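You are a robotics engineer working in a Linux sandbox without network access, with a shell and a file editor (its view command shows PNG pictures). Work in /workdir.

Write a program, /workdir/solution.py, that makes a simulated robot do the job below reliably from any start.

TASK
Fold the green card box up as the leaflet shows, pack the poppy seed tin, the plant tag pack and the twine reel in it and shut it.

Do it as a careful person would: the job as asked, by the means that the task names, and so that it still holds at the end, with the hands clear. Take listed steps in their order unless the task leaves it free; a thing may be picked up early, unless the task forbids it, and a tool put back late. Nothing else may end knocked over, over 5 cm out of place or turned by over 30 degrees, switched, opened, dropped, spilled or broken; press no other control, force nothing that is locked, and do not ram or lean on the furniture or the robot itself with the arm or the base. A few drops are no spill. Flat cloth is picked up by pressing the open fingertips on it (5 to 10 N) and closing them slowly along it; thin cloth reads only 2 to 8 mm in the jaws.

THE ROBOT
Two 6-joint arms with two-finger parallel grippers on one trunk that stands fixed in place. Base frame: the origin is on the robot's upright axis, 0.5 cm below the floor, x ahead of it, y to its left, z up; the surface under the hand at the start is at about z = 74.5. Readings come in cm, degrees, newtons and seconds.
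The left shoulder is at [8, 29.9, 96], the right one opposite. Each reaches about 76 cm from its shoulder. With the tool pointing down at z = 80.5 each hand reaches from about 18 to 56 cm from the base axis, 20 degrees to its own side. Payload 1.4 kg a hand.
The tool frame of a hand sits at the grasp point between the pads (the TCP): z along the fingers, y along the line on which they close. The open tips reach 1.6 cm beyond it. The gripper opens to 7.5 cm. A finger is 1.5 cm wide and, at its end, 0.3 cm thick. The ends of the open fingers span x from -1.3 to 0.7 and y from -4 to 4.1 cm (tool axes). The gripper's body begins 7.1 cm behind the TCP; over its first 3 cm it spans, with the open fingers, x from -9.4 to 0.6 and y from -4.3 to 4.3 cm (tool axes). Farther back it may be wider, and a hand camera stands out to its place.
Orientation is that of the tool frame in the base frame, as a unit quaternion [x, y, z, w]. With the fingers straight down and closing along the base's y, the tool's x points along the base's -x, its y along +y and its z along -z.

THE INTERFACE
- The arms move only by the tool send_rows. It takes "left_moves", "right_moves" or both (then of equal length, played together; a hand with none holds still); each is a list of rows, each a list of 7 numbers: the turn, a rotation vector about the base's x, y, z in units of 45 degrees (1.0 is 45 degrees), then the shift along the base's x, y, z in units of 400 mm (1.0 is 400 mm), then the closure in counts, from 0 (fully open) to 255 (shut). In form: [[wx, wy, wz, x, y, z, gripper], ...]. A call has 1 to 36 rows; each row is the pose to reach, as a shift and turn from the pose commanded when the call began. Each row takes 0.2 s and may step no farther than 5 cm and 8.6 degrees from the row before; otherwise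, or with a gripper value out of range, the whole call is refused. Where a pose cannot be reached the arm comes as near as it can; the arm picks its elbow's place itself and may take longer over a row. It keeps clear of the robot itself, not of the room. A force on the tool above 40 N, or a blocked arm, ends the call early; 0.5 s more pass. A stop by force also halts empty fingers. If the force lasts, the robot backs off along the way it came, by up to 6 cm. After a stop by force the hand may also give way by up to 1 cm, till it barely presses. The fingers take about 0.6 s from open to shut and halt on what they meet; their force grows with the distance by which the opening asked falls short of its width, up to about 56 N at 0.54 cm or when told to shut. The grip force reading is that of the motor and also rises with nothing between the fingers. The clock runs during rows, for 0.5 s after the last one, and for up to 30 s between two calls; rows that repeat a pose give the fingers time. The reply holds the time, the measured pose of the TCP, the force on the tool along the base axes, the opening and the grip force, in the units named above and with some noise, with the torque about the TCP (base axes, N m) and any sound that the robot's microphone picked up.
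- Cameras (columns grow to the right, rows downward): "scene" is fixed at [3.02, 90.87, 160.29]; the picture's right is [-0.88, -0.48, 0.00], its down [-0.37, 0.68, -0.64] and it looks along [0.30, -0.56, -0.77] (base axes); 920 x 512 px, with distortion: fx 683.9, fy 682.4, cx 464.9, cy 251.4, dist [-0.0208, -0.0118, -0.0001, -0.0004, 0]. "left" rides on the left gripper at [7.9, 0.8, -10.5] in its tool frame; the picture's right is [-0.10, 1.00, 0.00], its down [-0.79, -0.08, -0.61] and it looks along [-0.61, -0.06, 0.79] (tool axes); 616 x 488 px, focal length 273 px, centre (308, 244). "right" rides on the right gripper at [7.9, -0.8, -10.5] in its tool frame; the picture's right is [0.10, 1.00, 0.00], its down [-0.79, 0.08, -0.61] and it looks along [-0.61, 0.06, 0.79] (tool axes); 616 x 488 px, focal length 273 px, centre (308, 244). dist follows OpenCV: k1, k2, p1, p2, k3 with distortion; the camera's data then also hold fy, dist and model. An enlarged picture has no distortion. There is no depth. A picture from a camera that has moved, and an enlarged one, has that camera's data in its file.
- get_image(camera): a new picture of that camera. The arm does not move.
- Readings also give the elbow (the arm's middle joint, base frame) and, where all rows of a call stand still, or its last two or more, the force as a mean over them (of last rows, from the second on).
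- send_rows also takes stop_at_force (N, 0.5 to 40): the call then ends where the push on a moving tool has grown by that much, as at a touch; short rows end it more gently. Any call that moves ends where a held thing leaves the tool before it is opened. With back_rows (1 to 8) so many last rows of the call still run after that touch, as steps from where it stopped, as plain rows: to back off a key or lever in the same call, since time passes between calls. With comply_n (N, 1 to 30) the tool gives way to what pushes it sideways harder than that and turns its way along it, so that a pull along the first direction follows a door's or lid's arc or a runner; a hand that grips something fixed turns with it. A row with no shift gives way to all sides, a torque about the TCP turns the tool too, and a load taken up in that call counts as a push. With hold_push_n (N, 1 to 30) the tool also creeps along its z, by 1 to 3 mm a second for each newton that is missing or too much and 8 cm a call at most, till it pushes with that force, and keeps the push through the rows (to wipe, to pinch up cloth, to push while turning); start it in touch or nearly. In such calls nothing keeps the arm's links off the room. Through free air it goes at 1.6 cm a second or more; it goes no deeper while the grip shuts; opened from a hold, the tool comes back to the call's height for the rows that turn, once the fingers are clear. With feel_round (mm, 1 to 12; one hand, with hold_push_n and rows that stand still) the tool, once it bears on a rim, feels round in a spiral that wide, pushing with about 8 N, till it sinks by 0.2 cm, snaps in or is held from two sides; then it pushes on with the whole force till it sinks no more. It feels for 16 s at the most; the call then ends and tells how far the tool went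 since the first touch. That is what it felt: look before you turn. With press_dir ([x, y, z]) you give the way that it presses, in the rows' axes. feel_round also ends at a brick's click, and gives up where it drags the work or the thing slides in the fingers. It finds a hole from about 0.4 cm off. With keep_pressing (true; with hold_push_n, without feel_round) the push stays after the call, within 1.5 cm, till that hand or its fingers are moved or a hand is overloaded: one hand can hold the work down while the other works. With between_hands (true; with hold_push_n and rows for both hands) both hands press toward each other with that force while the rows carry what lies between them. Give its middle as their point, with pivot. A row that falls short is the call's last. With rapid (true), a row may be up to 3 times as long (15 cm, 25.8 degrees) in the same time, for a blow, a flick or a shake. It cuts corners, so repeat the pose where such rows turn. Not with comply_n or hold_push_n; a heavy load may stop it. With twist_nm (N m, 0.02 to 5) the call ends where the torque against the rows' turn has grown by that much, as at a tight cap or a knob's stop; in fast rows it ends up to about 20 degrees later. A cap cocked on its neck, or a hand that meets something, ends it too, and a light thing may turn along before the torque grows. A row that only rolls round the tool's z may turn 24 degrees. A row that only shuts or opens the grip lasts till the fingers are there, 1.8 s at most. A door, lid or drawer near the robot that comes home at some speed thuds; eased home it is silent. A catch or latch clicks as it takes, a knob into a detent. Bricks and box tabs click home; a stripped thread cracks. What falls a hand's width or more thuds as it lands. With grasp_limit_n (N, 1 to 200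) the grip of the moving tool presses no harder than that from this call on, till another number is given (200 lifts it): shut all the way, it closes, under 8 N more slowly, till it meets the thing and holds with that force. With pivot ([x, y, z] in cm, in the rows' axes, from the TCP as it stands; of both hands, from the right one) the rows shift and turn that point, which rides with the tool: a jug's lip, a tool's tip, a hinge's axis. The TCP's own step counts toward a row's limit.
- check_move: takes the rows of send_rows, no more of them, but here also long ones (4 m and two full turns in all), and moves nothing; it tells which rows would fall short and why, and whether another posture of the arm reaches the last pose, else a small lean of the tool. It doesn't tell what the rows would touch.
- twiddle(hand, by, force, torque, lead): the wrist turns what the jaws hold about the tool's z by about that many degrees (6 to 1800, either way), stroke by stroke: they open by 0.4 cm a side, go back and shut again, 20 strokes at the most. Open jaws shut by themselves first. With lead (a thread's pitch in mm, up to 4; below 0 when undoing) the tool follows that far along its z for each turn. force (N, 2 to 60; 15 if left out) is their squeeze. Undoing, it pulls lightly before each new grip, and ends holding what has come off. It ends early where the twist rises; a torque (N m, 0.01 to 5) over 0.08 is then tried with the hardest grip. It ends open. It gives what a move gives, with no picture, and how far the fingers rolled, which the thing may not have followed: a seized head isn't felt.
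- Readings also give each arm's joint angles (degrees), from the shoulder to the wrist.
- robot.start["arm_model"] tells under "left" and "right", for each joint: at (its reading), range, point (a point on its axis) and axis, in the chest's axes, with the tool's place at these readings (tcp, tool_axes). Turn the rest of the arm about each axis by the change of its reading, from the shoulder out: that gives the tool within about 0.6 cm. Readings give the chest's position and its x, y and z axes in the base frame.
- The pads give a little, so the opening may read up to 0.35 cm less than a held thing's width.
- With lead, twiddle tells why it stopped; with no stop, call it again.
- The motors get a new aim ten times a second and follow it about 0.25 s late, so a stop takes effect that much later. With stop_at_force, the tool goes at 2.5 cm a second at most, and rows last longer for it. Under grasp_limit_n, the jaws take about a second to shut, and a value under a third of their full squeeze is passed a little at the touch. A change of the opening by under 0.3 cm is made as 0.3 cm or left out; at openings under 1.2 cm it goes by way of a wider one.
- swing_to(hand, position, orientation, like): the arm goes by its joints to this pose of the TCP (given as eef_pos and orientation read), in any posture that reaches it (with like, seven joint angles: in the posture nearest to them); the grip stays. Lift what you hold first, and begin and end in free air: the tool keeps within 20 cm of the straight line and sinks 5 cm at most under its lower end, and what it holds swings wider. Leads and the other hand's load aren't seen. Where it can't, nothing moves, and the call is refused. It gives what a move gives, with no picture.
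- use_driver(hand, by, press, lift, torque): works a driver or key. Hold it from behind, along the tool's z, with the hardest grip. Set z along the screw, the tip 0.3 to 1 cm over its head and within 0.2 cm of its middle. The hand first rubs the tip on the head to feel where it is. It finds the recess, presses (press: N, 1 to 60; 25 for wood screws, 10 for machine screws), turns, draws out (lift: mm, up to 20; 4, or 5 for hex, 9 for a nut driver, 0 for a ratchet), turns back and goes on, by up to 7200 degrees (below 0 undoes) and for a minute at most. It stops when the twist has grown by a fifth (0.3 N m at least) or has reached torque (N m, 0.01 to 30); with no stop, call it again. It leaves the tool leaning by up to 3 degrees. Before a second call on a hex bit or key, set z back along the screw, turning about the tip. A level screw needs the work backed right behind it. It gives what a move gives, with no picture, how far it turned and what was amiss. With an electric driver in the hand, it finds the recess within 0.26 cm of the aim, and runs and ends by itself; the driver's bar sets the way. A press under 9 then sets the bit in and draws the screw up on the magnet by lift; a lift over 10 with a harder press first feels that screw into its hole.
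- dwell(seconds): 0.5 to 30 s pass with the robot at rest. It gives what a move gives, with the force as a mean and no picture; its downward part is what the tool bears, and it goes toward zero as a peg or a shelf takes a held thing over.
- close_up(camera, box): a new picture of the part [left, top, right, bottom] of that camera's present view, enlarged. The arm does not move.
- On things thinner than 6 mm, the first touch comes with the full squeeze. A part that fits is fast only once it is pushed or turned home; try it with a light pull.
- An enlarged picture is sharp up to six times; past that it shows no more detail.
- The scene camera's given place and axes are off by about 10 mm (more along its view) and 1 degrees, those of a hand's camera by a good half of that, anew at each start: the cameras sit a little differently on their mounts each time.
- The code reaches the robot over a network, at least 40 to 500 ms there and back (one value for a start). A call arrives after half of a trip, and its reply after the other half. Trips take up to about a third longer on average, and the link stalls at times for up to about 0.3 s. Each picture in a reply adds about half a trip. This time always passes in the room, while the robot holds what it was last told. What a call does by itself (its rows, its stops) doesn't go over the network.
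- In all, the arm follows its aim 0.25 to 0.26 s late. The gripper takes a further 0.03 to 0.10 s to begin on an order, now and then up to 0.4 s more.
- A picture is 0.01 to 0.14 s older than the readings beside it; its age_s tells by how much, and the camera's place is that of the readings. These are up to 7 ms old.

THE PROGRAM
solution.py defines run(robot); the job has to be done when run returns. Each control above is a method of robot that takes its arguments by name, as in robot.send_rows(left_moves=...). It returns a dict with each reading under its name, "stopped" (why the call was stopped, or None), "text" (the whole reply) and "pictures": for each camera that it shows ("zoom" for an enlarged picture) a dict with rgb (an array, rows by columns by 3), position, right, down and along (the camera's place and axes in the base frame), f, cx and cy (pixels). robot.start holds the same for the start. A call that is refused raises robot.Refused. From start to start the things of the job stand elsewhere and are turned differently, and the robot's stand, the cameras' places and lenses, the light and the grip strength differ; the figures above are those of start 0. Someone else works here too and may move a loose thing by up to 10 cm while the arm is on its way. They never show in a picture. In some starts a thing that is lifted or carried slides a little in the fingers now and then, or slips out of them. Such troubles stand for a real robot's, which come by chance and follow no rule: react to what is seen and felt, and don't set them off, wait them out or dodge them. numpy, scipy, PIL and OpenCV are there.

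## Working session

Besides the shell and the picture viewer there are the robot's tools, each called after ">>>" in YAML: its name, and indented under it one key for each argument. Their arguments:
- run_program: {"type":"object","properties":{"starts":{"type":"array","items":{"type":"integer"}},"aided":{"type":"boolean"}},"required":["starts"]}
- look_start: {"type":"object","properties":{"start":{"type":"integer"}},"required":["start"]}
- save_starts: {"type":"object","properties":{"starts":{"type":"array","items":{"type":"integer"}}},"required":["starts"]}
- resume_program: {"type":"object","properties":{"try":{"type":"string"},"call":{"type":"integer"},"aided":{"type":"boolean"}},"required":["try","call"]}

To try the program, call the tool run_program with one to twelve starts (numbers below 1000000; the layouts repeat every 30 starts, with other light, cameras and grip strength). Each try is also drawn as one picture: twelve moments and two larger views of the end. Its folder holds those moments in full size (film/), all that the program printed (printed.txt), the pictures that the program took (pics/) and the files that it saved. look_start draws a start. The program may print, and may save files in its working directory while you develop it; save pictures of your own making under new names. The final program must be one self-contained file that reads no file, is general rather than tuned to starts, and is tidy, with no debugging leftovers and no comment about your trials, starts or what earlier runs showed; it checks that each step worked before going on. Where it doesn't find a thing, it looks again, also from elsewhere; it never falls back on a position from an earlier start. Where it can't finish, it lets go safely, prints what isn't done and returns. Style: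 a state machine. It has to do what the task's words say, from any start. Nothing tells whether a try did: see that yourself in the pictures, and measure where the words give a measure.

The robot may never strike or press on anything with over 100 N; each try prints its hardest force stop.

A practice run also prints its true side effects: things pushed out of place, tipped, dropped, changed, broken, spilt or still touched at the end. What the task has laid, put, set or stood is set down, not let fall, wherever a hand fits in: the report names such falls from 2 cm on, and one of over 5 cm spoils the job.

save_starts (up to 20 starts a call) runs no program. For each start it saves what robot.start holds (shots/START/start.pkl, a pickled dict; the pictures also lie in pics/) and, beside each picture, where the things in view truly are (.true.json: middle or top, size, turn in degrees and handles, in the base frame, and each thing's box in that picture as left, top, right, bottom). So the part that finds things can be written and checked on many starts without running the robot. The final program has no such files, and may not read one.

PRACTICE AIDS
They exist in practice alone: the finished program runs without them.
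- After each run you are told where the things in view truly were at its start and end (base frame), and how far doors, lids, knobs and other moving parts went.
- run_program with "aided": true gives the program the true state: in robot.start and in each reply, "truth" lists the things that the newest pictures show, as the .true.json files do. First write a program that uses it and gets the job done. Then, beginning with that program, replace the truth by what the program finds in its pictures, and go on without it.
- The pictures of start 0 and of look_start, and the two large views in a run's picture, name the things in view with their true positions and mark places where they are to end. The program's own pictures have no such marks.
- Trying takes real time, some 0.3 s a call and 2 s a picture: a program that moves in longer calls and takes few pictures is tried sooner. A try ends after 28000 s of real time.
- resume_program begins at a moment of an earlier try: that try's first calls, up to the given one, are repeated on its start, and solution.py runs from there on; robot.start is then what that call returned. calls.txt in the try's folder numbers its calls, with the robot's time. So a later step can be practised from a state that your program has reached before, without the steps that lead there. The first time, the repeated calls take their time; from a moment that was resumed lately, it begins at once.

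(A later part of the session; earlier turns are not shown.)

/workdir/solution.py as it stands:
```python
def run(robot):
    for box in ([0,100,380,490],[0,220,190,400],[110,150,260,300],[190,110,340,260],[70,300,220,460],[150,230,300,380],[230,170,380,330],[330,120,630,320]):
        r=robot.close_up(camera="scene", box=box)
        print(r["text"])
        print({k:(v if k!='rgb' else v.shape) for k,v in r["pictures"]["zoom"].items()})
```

View /workdir/m.png

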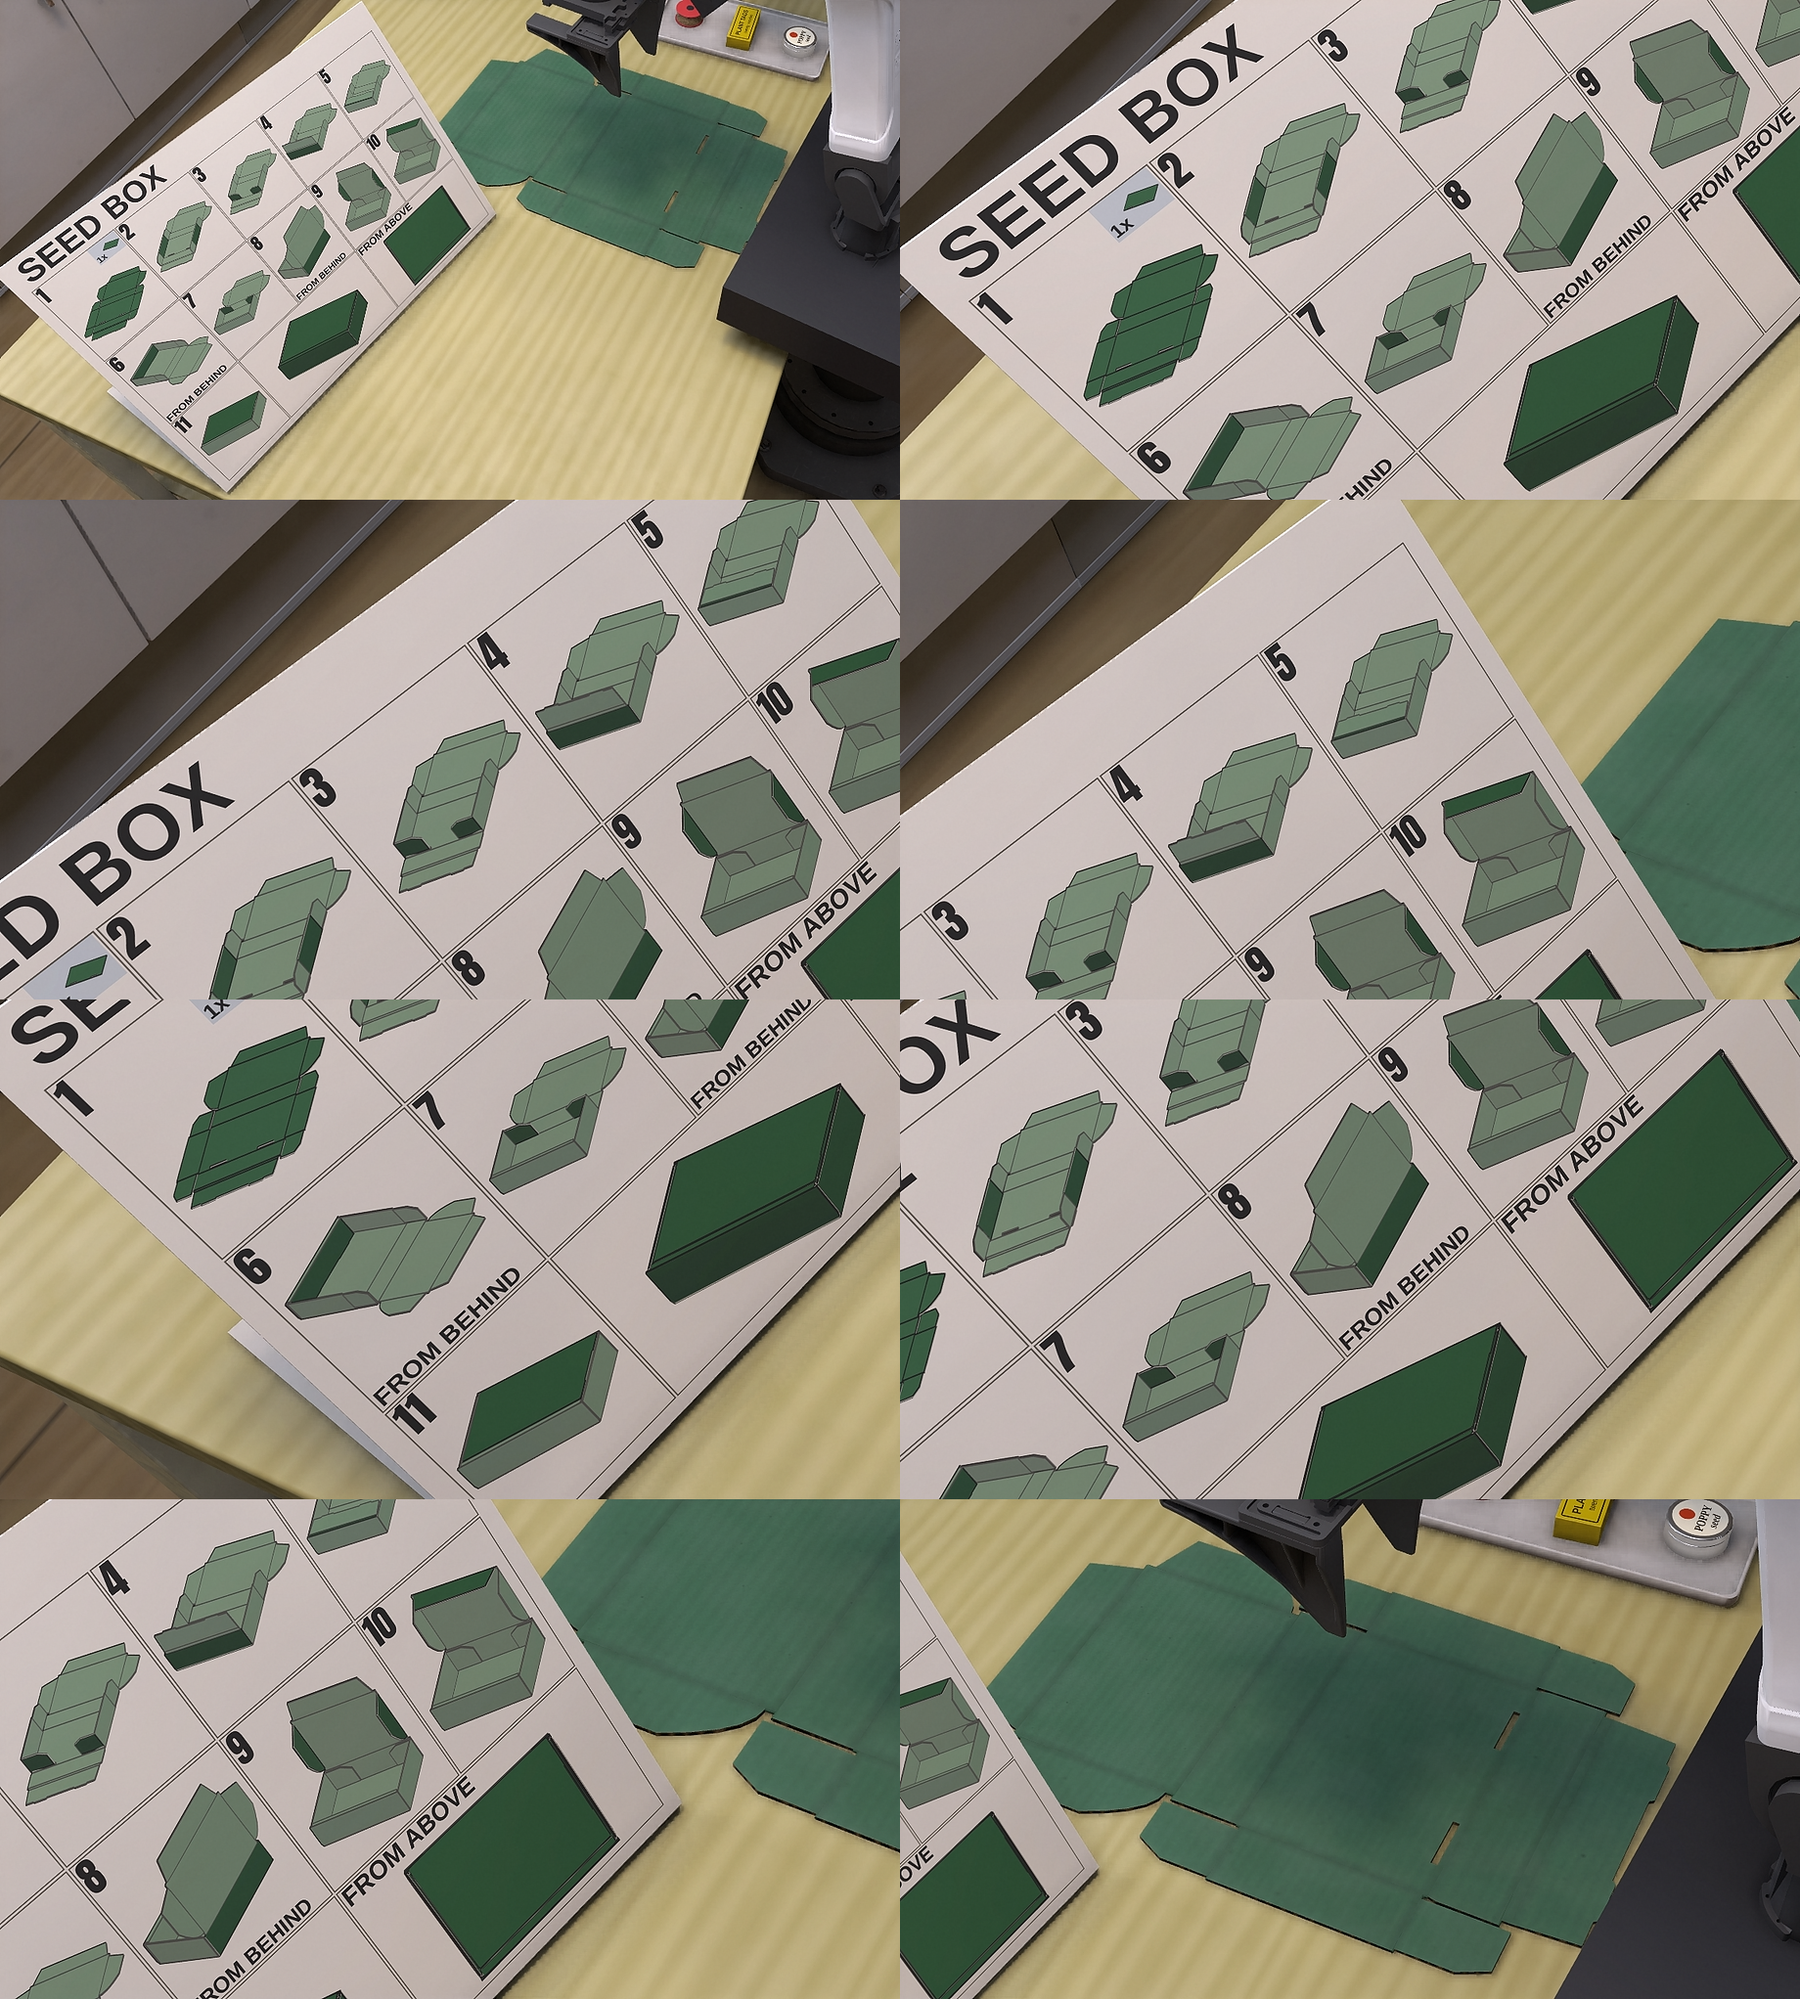

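```bash
cd /workdir; python3 - <<'E'
import json,pickle,numpy as np,collections
acc=collections.defaultdict(list)
for i in range(40):
    T={}
    for c in ['scene','left','right']:
        for t in json.load(open(f'shots/{i}/pics/000_{c}.true.json'))['things']: T[t['name']]=t
    b=T['green card box']; c=np.array(b['centre'])
    # yaw from pivots
    try:
        u=np.array(T['green card box back wall']['pivot'])-np.array(T['green card box front wall']['pivot'])
    except KeyError: continue
    u/=np.linalg.norm(u); v=np.cross([0,0,1],u); R=np.array([u,v,[0,0,1]])
    for k,t in T.items():
        if k.startswith('green'):
            for f in ['centre','pivot','top']:
                if f in t: acc[k,f].append(R@(np.array(t[f])-c))
            if 'handles' in t: acc[k,'h'].append(R@(np.array(t['handles'][0])-c))
            if 'axis' in t: acc[k,'axis'].append(R@np.array(t['axis']))
            if 'shut_open' in t: acc[k,'so'].append(np.array(t['shut_open']))
            if 'size' in t: acc[k,'size'].append(np.array(t['size']))
for k in sorted(acc): print(k,len(acc[k]),np.round(np.mean(acc[k],0),2),np.round(np.std(acc[k],0),2))
E
cat runs/003_start0/printed.txt | head -5; python3 -c "import mujoco" ; python3 -c "import matplotlib"; python3 -c "import cv2,scipy,numpy;print(cv2.__version__,scipy.__version__,numpy.__version__)"; which gcc g++ cc
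```

```text
('green card box', 'centre') 40 [0. 0. 0.] [0. 0. 0.]
('green card box', 'size') 40 [19.3 13.3  0.3] [0. 0. 0.]
('green card box back wall', 'axis') 40 [-0. -1.  0.] [0. 0. 0.]
('green card box back wall', 'centre') 40 [9.02 0.01 0.  ] [0.03 0.05 0.  ]
('green card box back wall', 'pivot') 40 [6.65 0.01 0.  ] [0.04 0.03 0.  ]
('green card box back wall', 'so') 40 [90.  0.] [0. 0.]
('green card box front wall', 'axis') 40 [0. 1. 0.] [0. 0. 0.]
('green card box front wall', 'centre') 40 [-9.03  0.    0.  ] [0.04 0.05 0.  ]
('green card box front wall', 'pivot') 40 [-6.66  0.01  0.  ] [0.04 0.03 0.  ]
('green card box front wall', 'so') 40 [90.  0.] [0. 0.]
('green card box inner wall', 'axis') 40 [0. 1. 0.] [0. 0. 0.]
('green card box inner wall', 'centre') 40 [-1.436e+01 -1.000e-02  0.000e+00] [0.04 0.05 0.  ]
('green card box inner wall', 'h') 40 [-15.87  -0.     0.  ] [0.04 0.06 0.  ]
('green card box inner wall', 'pivot') 40 [-1.204e+01  1.000e-02  0.000e+00] [0.03 0.05 0.  ]
('green card box inner wall', 'so') 40 [90.  0.] [0. 0.]
('green card box inside', 'size') 40 [16.6  9.6] [0. 0.]
('green card box inside', 'top') 40 [0.17 0.   0.15] [0.04 0.05 0.05]
('green card box left back ear', 'axis') 25 [-0. -1.  0.] [0. 0. 0.]
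('green card box left back ear', 'centre') 25 [ 8.97 12.01  0.  ] [0.06 0.04 0.  ]
('green card box left back ear', 'h') 25 [10.97 11.04  0.  ] [0.04 0.04 0.  ]
('green card box left back ear', 'pivot') 25 [ 6.31 12.08  0.  ] [0.05 0.04 0.  ]
('green card box left back ear', 'so') 25 [90.  0.] [0. 0.]
('green card box left front ear', 'axis') 40 [0. 1. 0.] [0. 0. 0.]
('green card box left front ear', 'centre') 40 [-9.24 11.99  0.  ] [0.05 0.05 0.  ]
('green card box left front ear', 'h') 40 [-11.53  11.05   0.  ] [0.05 0.05 0.  ]
('green card box left front ear', 'pivot') 40 [-6.32 12.07  0.  ] [0.05 0.05 0.  ]
('green card box left front ear', 'so') 40 [90.  0.] [0. 0.]
('green card box left lid wing', 'axis') 3 [1. 0. 0.] [0. 0. 0.]
('green card box left lid wing', 'centre') 3 [17.73 11.02  0.  ] [0.02 0.08 0.  ]
('green card box left lid wing', 'h') 3 [18.87 12.35  0.  ] [0.06 0.08 0.  ]
('green card box left lid wing', 'pivot') 3 [17.48  9.25  0.  ] [0.01 0.06 0.  ]
('green card box left lid wing', 'so') 3 [90.  0.] [0. 0.]
('green card box left side', 'axis') 40 [ 1. -0.  0.] [0. 0. 0.]
('green card box left side', 'centre') 40 [ 0.   12.03  0.  ] [0.06 0.03 0.  ]
('green card box left side', 'pivot') 40 [-0.01  9.66  0.  ] [0.05 0.04 0.  ]
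('green card box left side', 'so') 40 [90.  0.] [0. 0.]
('green card box lid', 'axis') 4 [ 0. -1.  0.] [0. 0. 0.]
('green card box lid', 'centre') 4 [17.54  0.04  0.  ] [0.02 0.07 0.  ]
('green card box lid', 'pivot') 4 [1.137e+01 1.000e-02 0.000e+00] [0.03 0.06 0.  ]
('green card box lid', 'so') 4 [90.  0.] [0. 0.]
('green card box right back ear', 'axis') 31 [-0. -1.  0.] [0. 0. 0.]
('green card box right back ear', 'centre') 31 [  8.96 -11.99   0.  ] [0.05 0.05 0.  ]
('green card box right back ear', 'h') 31 [ 10.97 -11.57   0.  ] [0.05 0.06 0.  ]
('green card box right back ear', 'pivot') 31 [  6.32 -12.06   0.  ] [0.05 0.05 0.  ]
('green card box right back ear', 'so') 31 [90.  0.] [0. 0.]
('green card box right front ear', 'axis') 38 [0. 1. 0.] [0. 0. 0.]
('green card box right front ear', 'centre') 38 [ -9.25 -12.     0.  ] [0.05 0.04 0.  ]
('green card box right front ear', 'h') 38 [-11.53 -11.58   0.  ] [0.05 0.04 0.  ]
('green card box right front ear', 'pivot') 38 [ -6.31 -12.07   0.  ] [0.05 0.05 0.  ]
('green card box right front ear', 'so') 38 [90.  0.] [0. 0.]
('green card box right lid wing', 'axis') 5 [-1.  0.  0.] [0. 0. 0.]
('green card box right lid wing', 'centre') 5 [ 17.82 -10.93   0.  ] [0.05 0.09 0.  ]
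('green card box right lid wing', 'h') 5 [ 18.88 -12.29   0.  ] [0.05 0.1  0.  ]
('green card box right lid wing', 'pivot') 5 [17.52 -9.2   0.  ] [0.06 0.09 0.  ]
('green card box right lid wing', 'so') 5 [90.  0.] [0. 0.]
('green card box right side', 'axis') 40 [-1.  0.  0.] [0. 0. 0.]
('green card box right side', 'centre') 40 [ 1.000e-02 -1.202e+01  0.000e+00] [0.05 0.03 0.  ]
('green card box right side', 'pivot') 40 [-0.   -9.64  0.  ] [0.05 0.04 0.  ]
('green card box right side', 'so') 40 [90.  0.] [0. 0.]
('green card box wall top', 'axis') 40 [0. 1. 0.] [0. 0. 0.]
('green card box wall top', 'centre') 40 [-11.73  -0.     0.  ] [0.03 0.05 0.  ]
('green card box wall top', 'pivot') 40 [-1.136e+01  1.000e-02  0.000e+00] [0.04 0.05 0.  ]
('green card box wall top', 'so') 40 [90.  0.] [0. 0.]
1.29 times; it has an f, cx and cy of its own
{'position': array([  3.02,  90.87, 160.29]), 'right': array([-0.8799, -0.4751,  0.    ]), 'down': array([-0.3661,  0.6779, -0.6375]), 'along': array([ 0.3029, -0.561 , -0.7704]), 'f': 880.6, 'cx': 617.2, 'cy': 198.0, 'age_s': 0.078, 'rgb': (511, 920, 3)}
2.80 times; it has an f, cx and cy of its own
{'position': array([  3.02,  90.87, 160.29]), 'right': array([-0.8799, -0.4751,  0.    ]), 'down': array([-0.3661,  0.6779, -0.6375]), 'along': array([ 0.3029, -0.561 , -0.7704]), 'f': 1912.4, 'cx': 1340.5, 'cy': 88.8, 'age_s': 0.088, 'rgb': (511, 920, 3)}
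3.38 times; it has an f, cx and cy of its own
4.12.0 1.16.1 2.3.5Traceback (most recent call last):
  File "<string>", line 1, in <module>
    import matplotlib
ModuleNotFoundError: No module named 'matplotlib'
which: no gcc in (/usr/local/sbin:/usr/local/bin:/usr/sbin:/usr/bin:/sbin:/bin)
which: no g++ in (/usr/local/sbin:/usr/local/bin:/usr/sbin:/usr/bin:/sbin:/bin)
which: no cc in (/usr/local/sbin:/usr/local/bin:/usr/sbin:/usr/bin:/sbin:/bin)
```

View /workdir/runs/003_start0/film.png

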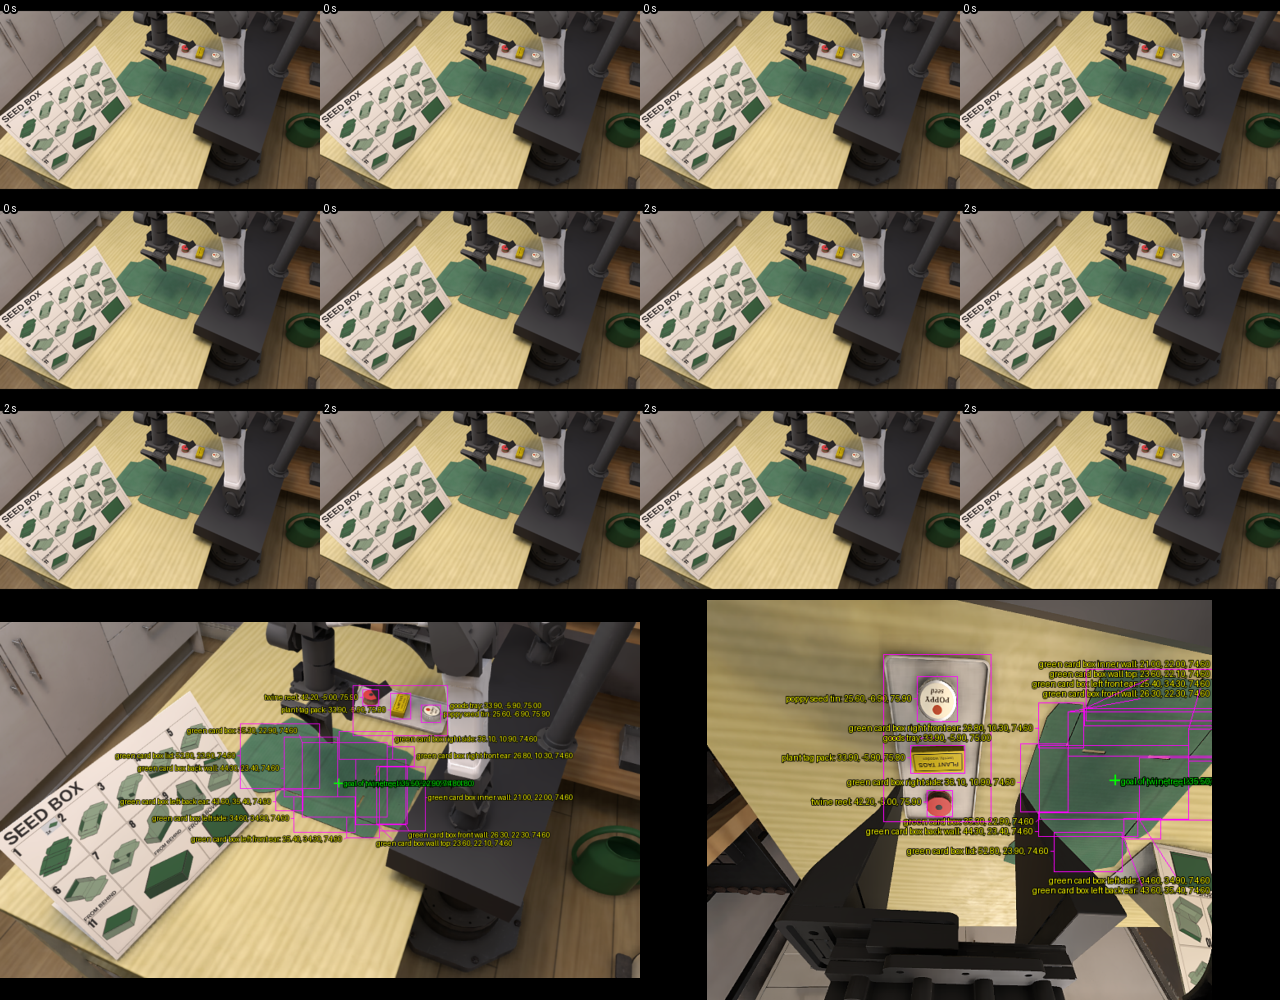

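```bash
cd /workdir; python3 - <<'E'
import importlib
for m in ['mujoco','numba','torch','sklearn','skimage','trimesh','shapely']:
    try:
        x=importlib.import_module(m); print(m,getattr(x,'__version__',None))
    except Exception as e: print(m,'--',type(e).__name__)
E
python3 - <<'E'
import pickle,numpy as np
np.set_printoptions(precision=3,suppress=True,linewidth=150)
from scipy.spatial.transform import Rotation as Ro
for i in [0,1,2,3]:
  d=pickle.load(open(f'shots/{i}/start.pkl','rb'))
  for h in ['left','right']:
    m=d['arm_model'][h]
    P=np.array(m['point']);A=np.array(m['axis']);q=np.array(m['at'])
    tcp=np.array(m['tcp']);T=np.array(m['tool_axes']).T
    ref=np.array([0,0,0,90,0,90,0.])
    for j in [0,1,3,4,5,6]:
        a=A[j]/np.linalg.norm(A[j]);R=Ro.from_rotvec(a*np.radians(ref[j]-q[j])).as_matrix()
        P[j+1:]=(P[j+1:]-P[j])@R.T+P[j];A[j+1:]=A[j+1:]@R.T;tcp=R@(tcp-P[j])+P[j];T=R@T
    if i==0: print(h,'\n',np.c_[P,A],T)
    print(h,tcp,P[6],d['chest position'],d['chest axes'], np.array(m['tcp'])+d['chest position']-d[h+'_eef_pos'])
E
```

```text
mujoco 3.10.0
numba -- ModuleNotFoundError
torch -- ModuleNotFoundError
sklearn -- ModuleNotFoundError
skimage -- ModuleNotFoundError
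trimesh -- ModuleNotFoundError
shapely -- ModuleNotFoundError
left 
 [[ 6.    30.    -4.09   0.     0.    -1.   ]
 [ 8.005 29.998  0.     0.     1.     0.   ]
 [ 8.005 29.998  0.     0.     0.     0.   ]
 [ 7.998 30.001 26.402  0.     1.    -0.   ]
 [32.496 29.996 32.401  0.     1.    -0.   ]
 [39.901 29.999 36.359 -0.     0.     1.   ]
 [43.426 29.997 32.403 -1.     0.     0.   ]] [[-0.  0.  1.]
 [ 0.  1. -0.]
 [-1.  0. -0.]]
left [56.53  29.995 28.004] [43.426 29.997 32.403] [0.01, -0.01, 96.0] [[1.0, 0.0003, 0.0], [-0.0003, 1.0, 0.0], [0.0, 0.0, 1.0]] [ 0.01 -0.02 -0.01]
right 
 [[  6.    -30.     -4.09    0.      0.      1.   ]
 [  8.001 -30.001   0.     -0.      1.      0.   ]
 [  8.001 -30.001   0.      0.      0.      0.   ]
 [  8.003 -30.001  26.404  -0.      1.     -0.   ]
 [ 32.503 -30.     32.402  -0.      1.     -0.   ]
 [ 39.905 -30.001  36.349  -0.     -0.     -1.   ]
 [ 43.434 -29.997  32.397   1.      0.     -0.   ]] [[-0. -0.  1.]
 [-0.  1.  0.]
 [-1. -0. -0.]]
right [ 56.537 -29.999  27.994] [ 43.434 -29.997  32.397] [0.01, -0.01, 96.0] [[1.0, 0.0003, 0.0], [-0.0003, 1.0, 0.0], [0.0, 0.0, 1.0]] [ 0.   -0.01 -0.01]
left [56.523 30.003 27.998] [43.431 29.999 32.401] [0.01, -0.02, 96.0] [[1.0, -0.0003, 0.0], [0.0003, 1.0, 0.0], [0.0, 0.0, 1.0]] [-0.01 -0.03  0.  ]
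right [ 56.531 -29.997  27.997] [ 43.433 -30.005  32.395] [0.01, -0.02, 96.0] [[1.0, -0.0003, 0.0], [0.0003, 1.0, 0.0], [0.0, 0.0, 1.0]] [ 0.02 -0.02  0.  ]
left [56.527 30.    27.997] [43.431 29.998 32.401] [0.0, -0.01, 95.98] [[1.0, -0.0003, 0.0], [0.0003, 1.0, 0.0], [0.0, 0.0, 1.0]] [-0.02  0.   -0.03]
right [ 56.525 -30.002  27.997] [ 43.428 -29.999  32.406] [0.0, -0.01, 95.98] [[1.0, -0.0003, 0.0], [0.0003, 1.0, 0.0], [0.0, 0.0, 1.0]] [-0.02  0.01 -0.02]
left [56.531 29.993 27.993] [43.434 30.001 32.395] [-0.01, 0.02, 95.99] [[1.0, 0.0, 0.0], [0.0, 1.0, 0.0], [0.0, 0.0, 1.0]] [-0.01  0.04 -0.02]
right [ 56.532 -29.997  28.004] [ 43.431 -30.     32.401] [-0.01, 0.02, 95.99] [[1.0, 0.0, 0.0], [0.0, 1.0, 0.0], [0.0, 0.0, 1.0]] [-0.01  0.03 -0.01]
```

```bash
cd /workdir; mkdir -p dev; cat > dev/base.py <<'E'
import math, time, pickle
import numpy as np
import cv2
from scipy.spatial.transform import Rotation as Rot

def rotv(v):
    return Rot.from_rotvec(np.asarray(v, float)).as_matrix()
def rot(axis, deg):
    a = np.asarray(axis, float)
    return rotv(a / np.linalg.norm(a) * math.radians(deg))
def logr(R):
    return Rot.from_matrix(R).as_rotvec()
DOWN = np.diag([-1.0, 1.0, -1.0])
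X, Y, Z = np.eye(3)
LOG = []

class Bot:
    def __init__(s, robot):
        s.r = robot; s.last = robot.start
        s.grip = {h: 255 * (1 - robot.start[h + "_opening"] / 7.5) for h in ("left", "right")}
        s.grip = {h: float(np.clip(g, 0, 255)) for h, g in s.grip.items()}
        s.cmd = {h: s.pose(h) for h in ("left", "right")}
        s.keep(robot.start, 'start')
    def keep(s, r, tag):
        LOG.append((tag, {k: v for k, v in r.items() if k != 'pictures'}, {c: {a: b for a, b in p.items() if a != 'rgb'} for c, p in (r.get('pictures') or {}).items()}, {h:(c[0].copy(),c[1].copy()) for h,c in s.cmd.items()}))
    def pose(s, h):
        return np.array(s.last[h + "_eef_pos"], float), Rot.from_quat(s.last[h + "_orientation"]).as_matrix()
    def path(s, h, ways, step=3.0, turn=7.0, hold=0, tag='', **kw):
        p0, R0 = s.cmd[h]; p, R, g = p0, R0, s.grip[h]
        rows = []; poses = []
        for w in ways:
            p1 = p if w[0] is None else np.array(w[0], float); R1 = R if w[1] is None else w[1]
            g1 = w[2] if len(w) > 2 and w[2] is not None else g
            rv = logr(R1 @ R.T)
            n = max(1, math.ceil(np.linalg.norm(p1 - p) / step), math.ceil(math.degrees(np.linalg.norm(rv)) / turn))
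            if len(w) > 3: n = max(n, w[3])
            for i in range(1, n + 1):
                poses.append((p + (p1 - p) * i / n, rotv(rv * i / n) @ R, g + (g1 - g) * i / n))
            p, R, g = p1, R1, g1
        poses += [poses[-1]] * hold
        while poses:
            part, poses = poses[:36], poses[36:]
            p0, R0 = s.cmd[h]
            rows = [[*(logr(R @ R0.T) / (math.pi / 4)), *((p - p0) / 40), g] for p, R, g in part]
            t=time.time()
            s.last = s.r.send_rows(**{h + "_moves": [[float(x) for x in r] for r in rows]}, **kw)
            s.dt=time.time()-t
            s.cmd[h] = part[-1][:2]; s.grip[h] = part[-1][2]
            if s.last["stopped"]:
                s.cmd[h] = s.pose(h)
            s.keep(s.last, tag)
            if s.last["stopped"]: break
        return s.last
    def go(s, h, p=None, R=None, g=None, **kw):
        return s.path(h, [(p, R, g)], **kw)
    def show(s, h, tag=''):
        p, R = s.pose(h); r = s.last
        print(tag, h[0], 't', r['time_s'], 'p', p, 'err', np.round(p - s.cmd[h][0], 2), np.round(np.degrees(logr(R @ s.cmd[h][1].T)), 1), 'F', r[h + '_ft_force'], 'M', r[h + '_moment'], 'op', r[h + '_opening'], r[h + '_gripper_force'], r['stopped'] or '')
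    def pic(s, cam, tag=''):
        r = s.r.get_image(camera=cam); s.keep(r, tag); return r
    def zoom(s, cam, box, tag=''):
        r = s.r.close_up(camera=cam, box=box); s.keep(r, tag); return r

def run(robot):
    try:
        main(Bot(robot))
    finally:
        pickle.dump(LOG, open('log.pkl', 'wb'))
E
cat > dev/e1.py <<'E'
def main(b):
    r=b.go('left',[27,23,103],DOWN@rot(Y,-20)); b.show('left'); print(b.dt); print(r['text']); print(r.keys(), r['pictures'].keys()); print([t['name'] for t in r['truth']] if isinstance(r['truth'],list) else r['truth'].keys())
    for x in (30,42,52):
        r=b.go('left',[x,23,100],rot(Y,25)@DOWN); b.show('left'); print(b.dt)
        t=time.time(); r=b.pic('left'); print(time.time()-t, r.keys())
    print(r['text'])
    # left gripper as seen by the right camera
    b.go('left',[38,8,92],DOWN); b.show('left')
    b.go('right',[34,-14,92],rot(Z,80)@rot(Y,-45)@DOWN); b.show('right')
    for yaw in (0,45,-45,-90):
        b.go('left',None,rot(Z,yaw)@DOWN); b.show('left')
        b.pic('right')
    b.go('left',None,rot(Z,0)@DOWN,255,hold=4); b.show('left')
    b.pic('right'); b.pic('left')
E
cat dev/base.py dev/e1.py > solution.py
```

```text
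(no output)
```

>>> run_program:
  starts: [0]
  aided: true

```text
start 0: the program ran to its end; ended at 26 s after 20 calls; force stops 0; side effects: none; picture: runs/004_start0/film.png
truly, at the start (base frame, cm): green card box middle [35.3, 22.9, 74.6], turned -87.0 degrees; poppy seed tin middle [25.6, -6.9, 75.9], turned -83.0 degrees; green card box inside top [35.5, 22.9, 74.8], turned -87.0 degrees; plant tag pack middle [33.9, -5.9, 75.8], turned -79.0 degrees; twine reel middle [42.2, -5.0, 75.9], turned -83.0 degrees; green card box left side middle [34.6, 34.9, 74.6], turned to 0.0 degrees (shut 90.0, open 0.0); goods tray middle [33.9, -5.9, 75.0], turned -83.0 degrees; green card box front wall middle [26.3, 22.3, 74.6], turned to -0.0 degrees (shut 90.0, open 0.0); green card box back wall middle [44.3, 23.4, 74.6], turned to -0.0 degrees (shut 90.0, open 0.0); green card box left front ear middle [25.4, 34.3, 74.6], turned to -0.0 degrees (shut 90.0, open 0.0); green card box left back ear middle [43.6, 35.4, 74.6], turned to 0.0 degrees (shut 90.0, open 0.0); green card box wall top middle [23.6, 22.1, 74.6], turned to -0.0 degrees (shut 90.0, open 0.0); green card box right front ear middle [26.8, 10.3, 74.6], turned to -0.0 degrees (shut 90.0, open 0.0); green card box inner wall middle [21.0, 22.0, 74.6], turned to 0.0 degrees (shut 90.0, open 0.0); green card box right side middle [36.1, 10.9, 74.6], turned to 0.0 degrees (shut 90.0, open 0.0); green card box lid middle [52.8, 23.9, 74.6], turned to -0.0 degrees (shut 90.0, open 0.0)
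truly, at the end (base frame, cm): green card box middle [35.3, 22.9, 74.6], turned -87.0 degrees; poppy seed tin middle [25.6, -6.9, 75.9], turned -83.0 degrees; green card box inside top [35.5, 22.9, 74.8], turned -87.0 degrees; plant tag pack middle [33.9, -5.9, 75.8], turned -79.0 degrees; twine reel middle [42.2, -5.0, 75.9], turned -83.0 degrees; goods tray middle [33.9, -5.9, 75.0], turned -83.0 degrees; green card box right front ear middle [26.8, 10.3, 74.6], turned to -0.0 degrees (shut 90.0, open 0.0); green card box inner wall middle [21.0, 22.0, 74.6], turned to 0.0 degrees (shut 90.0, open 0.0); green card box wall top middle [23.6, 22.1, 74.6], turned to -0.0 degrees (shut 90.0, open 0.0); green card box front wall middle [26.3, 22.3, 74.6], turned to -0.0 degrees (shut 90.0, open 0.0); green card box right side middle [36.1, 10.9, 74.6], turned to 0.0 degrees (shut 90.0, open 0.0); green card box left front ear middle [25.4, 34.3, 74.6], turned to -0.0 degrees (shut 90.0, open 0.0); green card box right back ear middle [45.0, 11.4, 74.6], turned to 0.0 degrees (shut 90.0, open 0.0); green card box back wall middle [44.3, 23.4, 74.6], turned to -0.0 degrees (shut 90.0, open 0.0); green card box left side middle [34.6, 34.9, 74.6], turned to 0.0 degrees (shut 90.0, open 0.0); green card box right lid wing middle [53.8, 13.0, 74.6], turned to 0.0 degrees (shut 90.0, open 0.0)
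truly, parts that move: green card box left side turns from 90 (shut) to 0 (open) degrees: 0 at the start, 0 to 0 on the way, 0 at the end; green card box front wall turns from 90 (shut) to 0 (open) degrees: -0 at the start, -0 to -0 on the way, -0 at the end; green card box back wall turns from 90 (shut) to 0 (open) degrees: -0 at the start, -0 to -0 on the way, -0 at the end; green card box left front ear turns from 90 (shut) to 0 (open) degrees: -0 at the start, -0 to -0 on the way, -0 at the end; green card box left back ear turns from 90 (shut) to 0 (open) degrees: 0 at the start, 0 to 0 on the way, 0 at the end; green card box wall top turns from 90 (shut) to 0 (open) degrees: -0 at the start, -0 to -0 on the way, -0 at the end; green card box right front ear turns from 90 (shut) to 0 (open) degrees: -0 at the start, -0 to -0 on the way, -0 at the end; green card box inner wall turns from 90 (shut) to 0 (open) degrees: 0 at the start, 0 to 0 on the way, 0 at the end
ct_keys(['stopped', 'text', 'time_s', 'left_eef_pos', 'left_orientation', 'left_ft_force', 'left_moment', 'left_opening', 'left_gripper_force', 'left_joint angles', 'left_elbow', 'right_eef_pos', 'right_orientation', 'right_ft_force', 'right_moment', 'right_opening', 'right_gripper_force', 'right_joint angles', 'right_elbow', "left joints allow a turn about the tool's z of", 'chest position', 'chest axes', 'truth', 'pictures']) dict_keys([])
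['green card box', 'poppy seed tin', 'green card box inside', 'plant tag pack', 'twine reel', 'goods tray', 'green card box right front ear', 'green card box right side', 'green card box front wall', 'green card box wall top', 'green card box inner wall', 'green card box left front ear', 'green card box left side', 'green card box right back ear', 'green card box back wall', 'green card box left back ear']
 l t 3.2 p [ 28.71  22.98 100.9 ] err [-1.29 -0.02  0.9 ] [  0.5 -19.3   0.2] F [-2.4, 0.5, -1.8] M [0.06, -0.03, 0.08] op 7.49 0.1 
1.5722918510437012
0.6709303855895996 dict_keys(['stopped', 'text', 'taken', 'truth', 'pictures'])
 l t 4.4 p [ 30.48  22.91 100.8 ] err [-11.52  -0.09   0.8 ] [  0.4 -19.    0.3] F [-2.3, -0.2, -1.4] M [0.02, -0.02, 0.02] op 7.49 0.0 
0.8592302799224854
0.6288464069366455 dict_keys(['stopped', 'text', 'taken', 'truth', 'pictures'])
 l t 5.6 p [ 31.64  22.93 100.69] err [-20.36  -0.07   0.69] [  0.4 -19.3   0. ] F [-3.2, 0.2, -1.2] M [0.0, -0.05, 0.04] op 7.49 0.1 
0.8519296646118164
0.9327547550201416 dict_keys(['stopped', 'text', 'taken', 'truth', 'pictures'])
taken
 l t 8.2 p [17.44  8.21 93.05] err [-20.56   0.21   1.05] [ -0.3 -17.7  -2.1] F [0.3, -1.3, 0.6] M [0.0, 0.02, -0.05] op 7.49 0.2 
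 r t 11.5 p [ 34.31 -14.29  92.37] err [ 0.31 -0.29  0.37] [-1.   0.2 -2.5] F [-0.2, 1.0, 0.8] M [-0.03, 0.0, -0.06] op 7.49 0.0 
 l t 12.4 p [17.8   8.   93.05] err [-20.2    0.     1.05] [ -0.7 -18.9  -0.5] F [0.8, 0.5, 1.2] M [0.01, 0.05, -0.03] op 7.49 0.0 
 l t 14.8 p [17.92  8.26 92.63] err [-20.08   0.26   0.63] [ 13.2 -14.1  -1.7] F [0.2, 3.2, -0.7] M [-0.03, -0.01, 0.0] op 7.49 0.1 
 l t 18.6 p [17.84  7.97 92.76] err [-20.16  -0.03   0.76] [-13.1 -13.4   0.7] F [-0.1, -2.3, 1.6] M [0.04, 0.0, 0.03] op 7.49 0.2 
 l t 21.0 p [17.91  8.01 92.71] err [-2.009e+01  1.000e-02  7.100e-01] [-19.5  -0.6   1.5] F [-1.9, 0.1, -1.3] M [0.0, -0.05, 0.05] op 7.49 0.1 
 l t 25.4 p [17.8   8.28 92.5 ] err [-20.2    0.28   0.5 ] [ -0.5 -18.8  -0.2] F [0.2, 2.5, -2.3] M [-0.05, 0.0, -0.08] op 0.0 40.9
```

```bash
cd /workdir; d=$(ls -d runs/*|tail -1); cat $d/printed.txt; ls $d $d/pics; cat $d/calls.txt
```

```text
 l t 1.4 p [ 27.45  22.71 103.47] err [ 0.45 -0.29  0.47] [-1.1 -0.9 -1.7] F [1.4, 0.3, 2.0] M [-0.02, -0.05, -0.04] op 7.49 0.0 
1.3863818645477295
time_s: 1.4
left_eef_pos: [27.45, 22.71, 103.47]
left_orientation: [0.013, 0.983, -0.012, 0.181]
left_ft_force: [1.4, 0.3, 2.0]
left_moment: [-0.02, -0.05, -0.04]
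left_opening: 7.49
left_gripper_force: 0.0
left_joint angles: [19.4, -18.0, 0.0, 107.0, 70.7, 95.3, 17.0]
left_elbow: [0.21, 31.98, 121.09]
right_eef_pos: [26.58, -4.22, 95.58]
right_orientation: [-0.008, 1.0, 0.003, -0.005]
right_ft_force: [-0.1, -0.3, -0.1]
right_moment: [0.01, 0.01, 0.02]
right_opening: 7.49
right_gripper_force: 0.0
right_joint angles: [45.7, 19.5, 0.0, 87.3, 73.3, 89.3, 44.8]
right_elbow: [13.5, -22.3, 120.91]
left joints allow a turn about the tool's z of: [150.0, -100.0]
chest position: [-0.0, -0.01, 96.0]
chest axes: [[1.0, 0.0, 0.0001], [0.0, 1.0, 0.0], [-0.0001, 0.0, 1.0]]
dict_keys(['stopped', 'text', 'time_s', 'left_eef_pos', 'left_orientation', 'left_ft_force', 'left_moment', 'left_opening', 'left_gripper_force', 'left_joint angles', 'left_elbow', 'right_eef_pos', 'right_orientation', 'right_ft_force', 'right_moment', 'right_opening', 'right_gripper_force', 'right_joint angles', 'right_elbow', "left joints allow a turn about the tool's z of", 'chest position', 'chest axes', 'truth', 'pictures']) dict_keys([])
['green card box', 'poppy seed tin', 'green card box inside', 'plant tag pack', 'twine reel', 'goods tray', 'green card box right front ear', 'green card box right side', 'green card box front wall', 'green card box wall top', 'green card box inner wall', 'green card box left front ear', 'green card box left side', 'green card box right back ear', 'green card box back wall', 'green card box left back ear']
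 l t 3.2 p [ 28.71  22.98 100.9 ] err [-1.29 -0.02  0.9 ] [  0.5 -19.3   0.2] F [-2.4, 0.5, -1.8] M [0.06, -0.03, 0.08] op 7.49 0.1 
1.5722918510437012
0.6709303855895996 dict_keys(['stopped', 'text', 'taken', 'truth', 'pictures'])
 l t 4.4 p [ 30.48  22.91 100.8 ] err [-11.52  -0.09   0.8 ] [  0.4 -19.    0.3] F [-2.3, -0.2, -1.4] M [0.02, -0.02, 0.02] op 7.49 0.0 
0.8592302799224854
0.6288464069366455 dict_keys(['stopped', 'text', 'taken', 'truth', 'pictures'])
 l t 5.6 p [ 31.64  22.93 100.69] err [-20.36  -0.07   0.69] [  0.4 -19.3   0. ] F [-3.2, 0.2, -1.2] M [0.0, -0.05, 0.04] op 7.49 0.1 
0.8519296646118164
0.9327547550201416 dict_keys(['stopped', 'text', 'taken', 'truth', 'pictures'])
taken
 l t 8.2 p [17.44  8.21 93.05] err [-20.56   0.21   1.05] [ -0.3 -17.7  -2.1] F [0.3, -1.3, 0.6] M [0.0, 0.02, -0.05] op 7.49 0.2 
 r t 11.5 p [ 34.31 -14.29  92.37] err [ 0.31 -0.29  0.37] [-1.   0.2 -2.5] F [-0.2, 1.0, 0.8] M [-0.03, 0.0, -0.06] op 7.49 0.0 
 l t 12.4 p [17.8   8.   93.05] err [-20.2    0.     1.05] [ -0.7 -18.9  -0.5] F [0.8, 0.5, 1.2] M [0.01, 0.05, -0.03] op 7.49 0.0 
 l t 14.8 p [17.92  8.26 92.63] err [-20.08   0.26   0.63] [ 13.2 -14.1  -1.7] F [0.2, 3.2, -0.7] M [-0.03, -0.01, 0.0] op 7.49 0.1 
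 l t 18.6 p [17.84  7.97 92.76] err [-20.16  -0.03   0.76] [-13.1 -13.4   0.7] F [-0.1, -2.3, 1.6] M [0.04, 0.0, 0.03] op 7.49 0.2 
 l t 21.0 p [17.91  8.01 92.71] err [-2.009e+01  1.000e-02  7.100e-01] [-19.5  -0.6   1.5] F [-1.9, 0.1, -1.3] M [0.0, -0.05, 0.05] op 7.49 0.1 
 l t 25.4 p [17.8   8.28 92.5 ] err [-20.2    0.28   0.5 ] [ -0.5 -18.8  -0.2] F [0.2, 2.5, -2.3] M [-0.05, 0.0, -0.08] op 0.0 40.9 
runs/004_start0:
calls.txt
film
film.png
log.pkl
pics
printed.txt
solution.py

runs/004_start0/pics:
000_left.json
000_left.png
000_right.json
000_right.png
000_scene.json
000_scene.png
003_left.json
003_left.png
005_left.json
005_left.png
008_left.json
008_left.png
013_right.json
013_right.png
015_right.json
015_right.png
018_right.json
018_right.png
020_right.json
020_right.png
023_right.json
023_right.png
024_left.json
024_left.png
1 1.4 s send_rows
2 3.2 s send_rows
3 3.4 s get_image
4 4.4 s send_rows
5 4.6 s get_image
6 5.6 s send_rows
7 5.8 s get_image
8 8.2 s send_rows
9 11.5 s send_rows
10 12.4 s send_rows
11 12.6 s get_image
12 14.8 s send_rows
13 15.0 s get_image
14 18.6 s send_rows
15 18.8 s get_image
16 21.0 s send_rows
17 21.1 s get_image
18 25.4 s send_rows
19 25.6 s get_image
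20 25.9 s get_image
```

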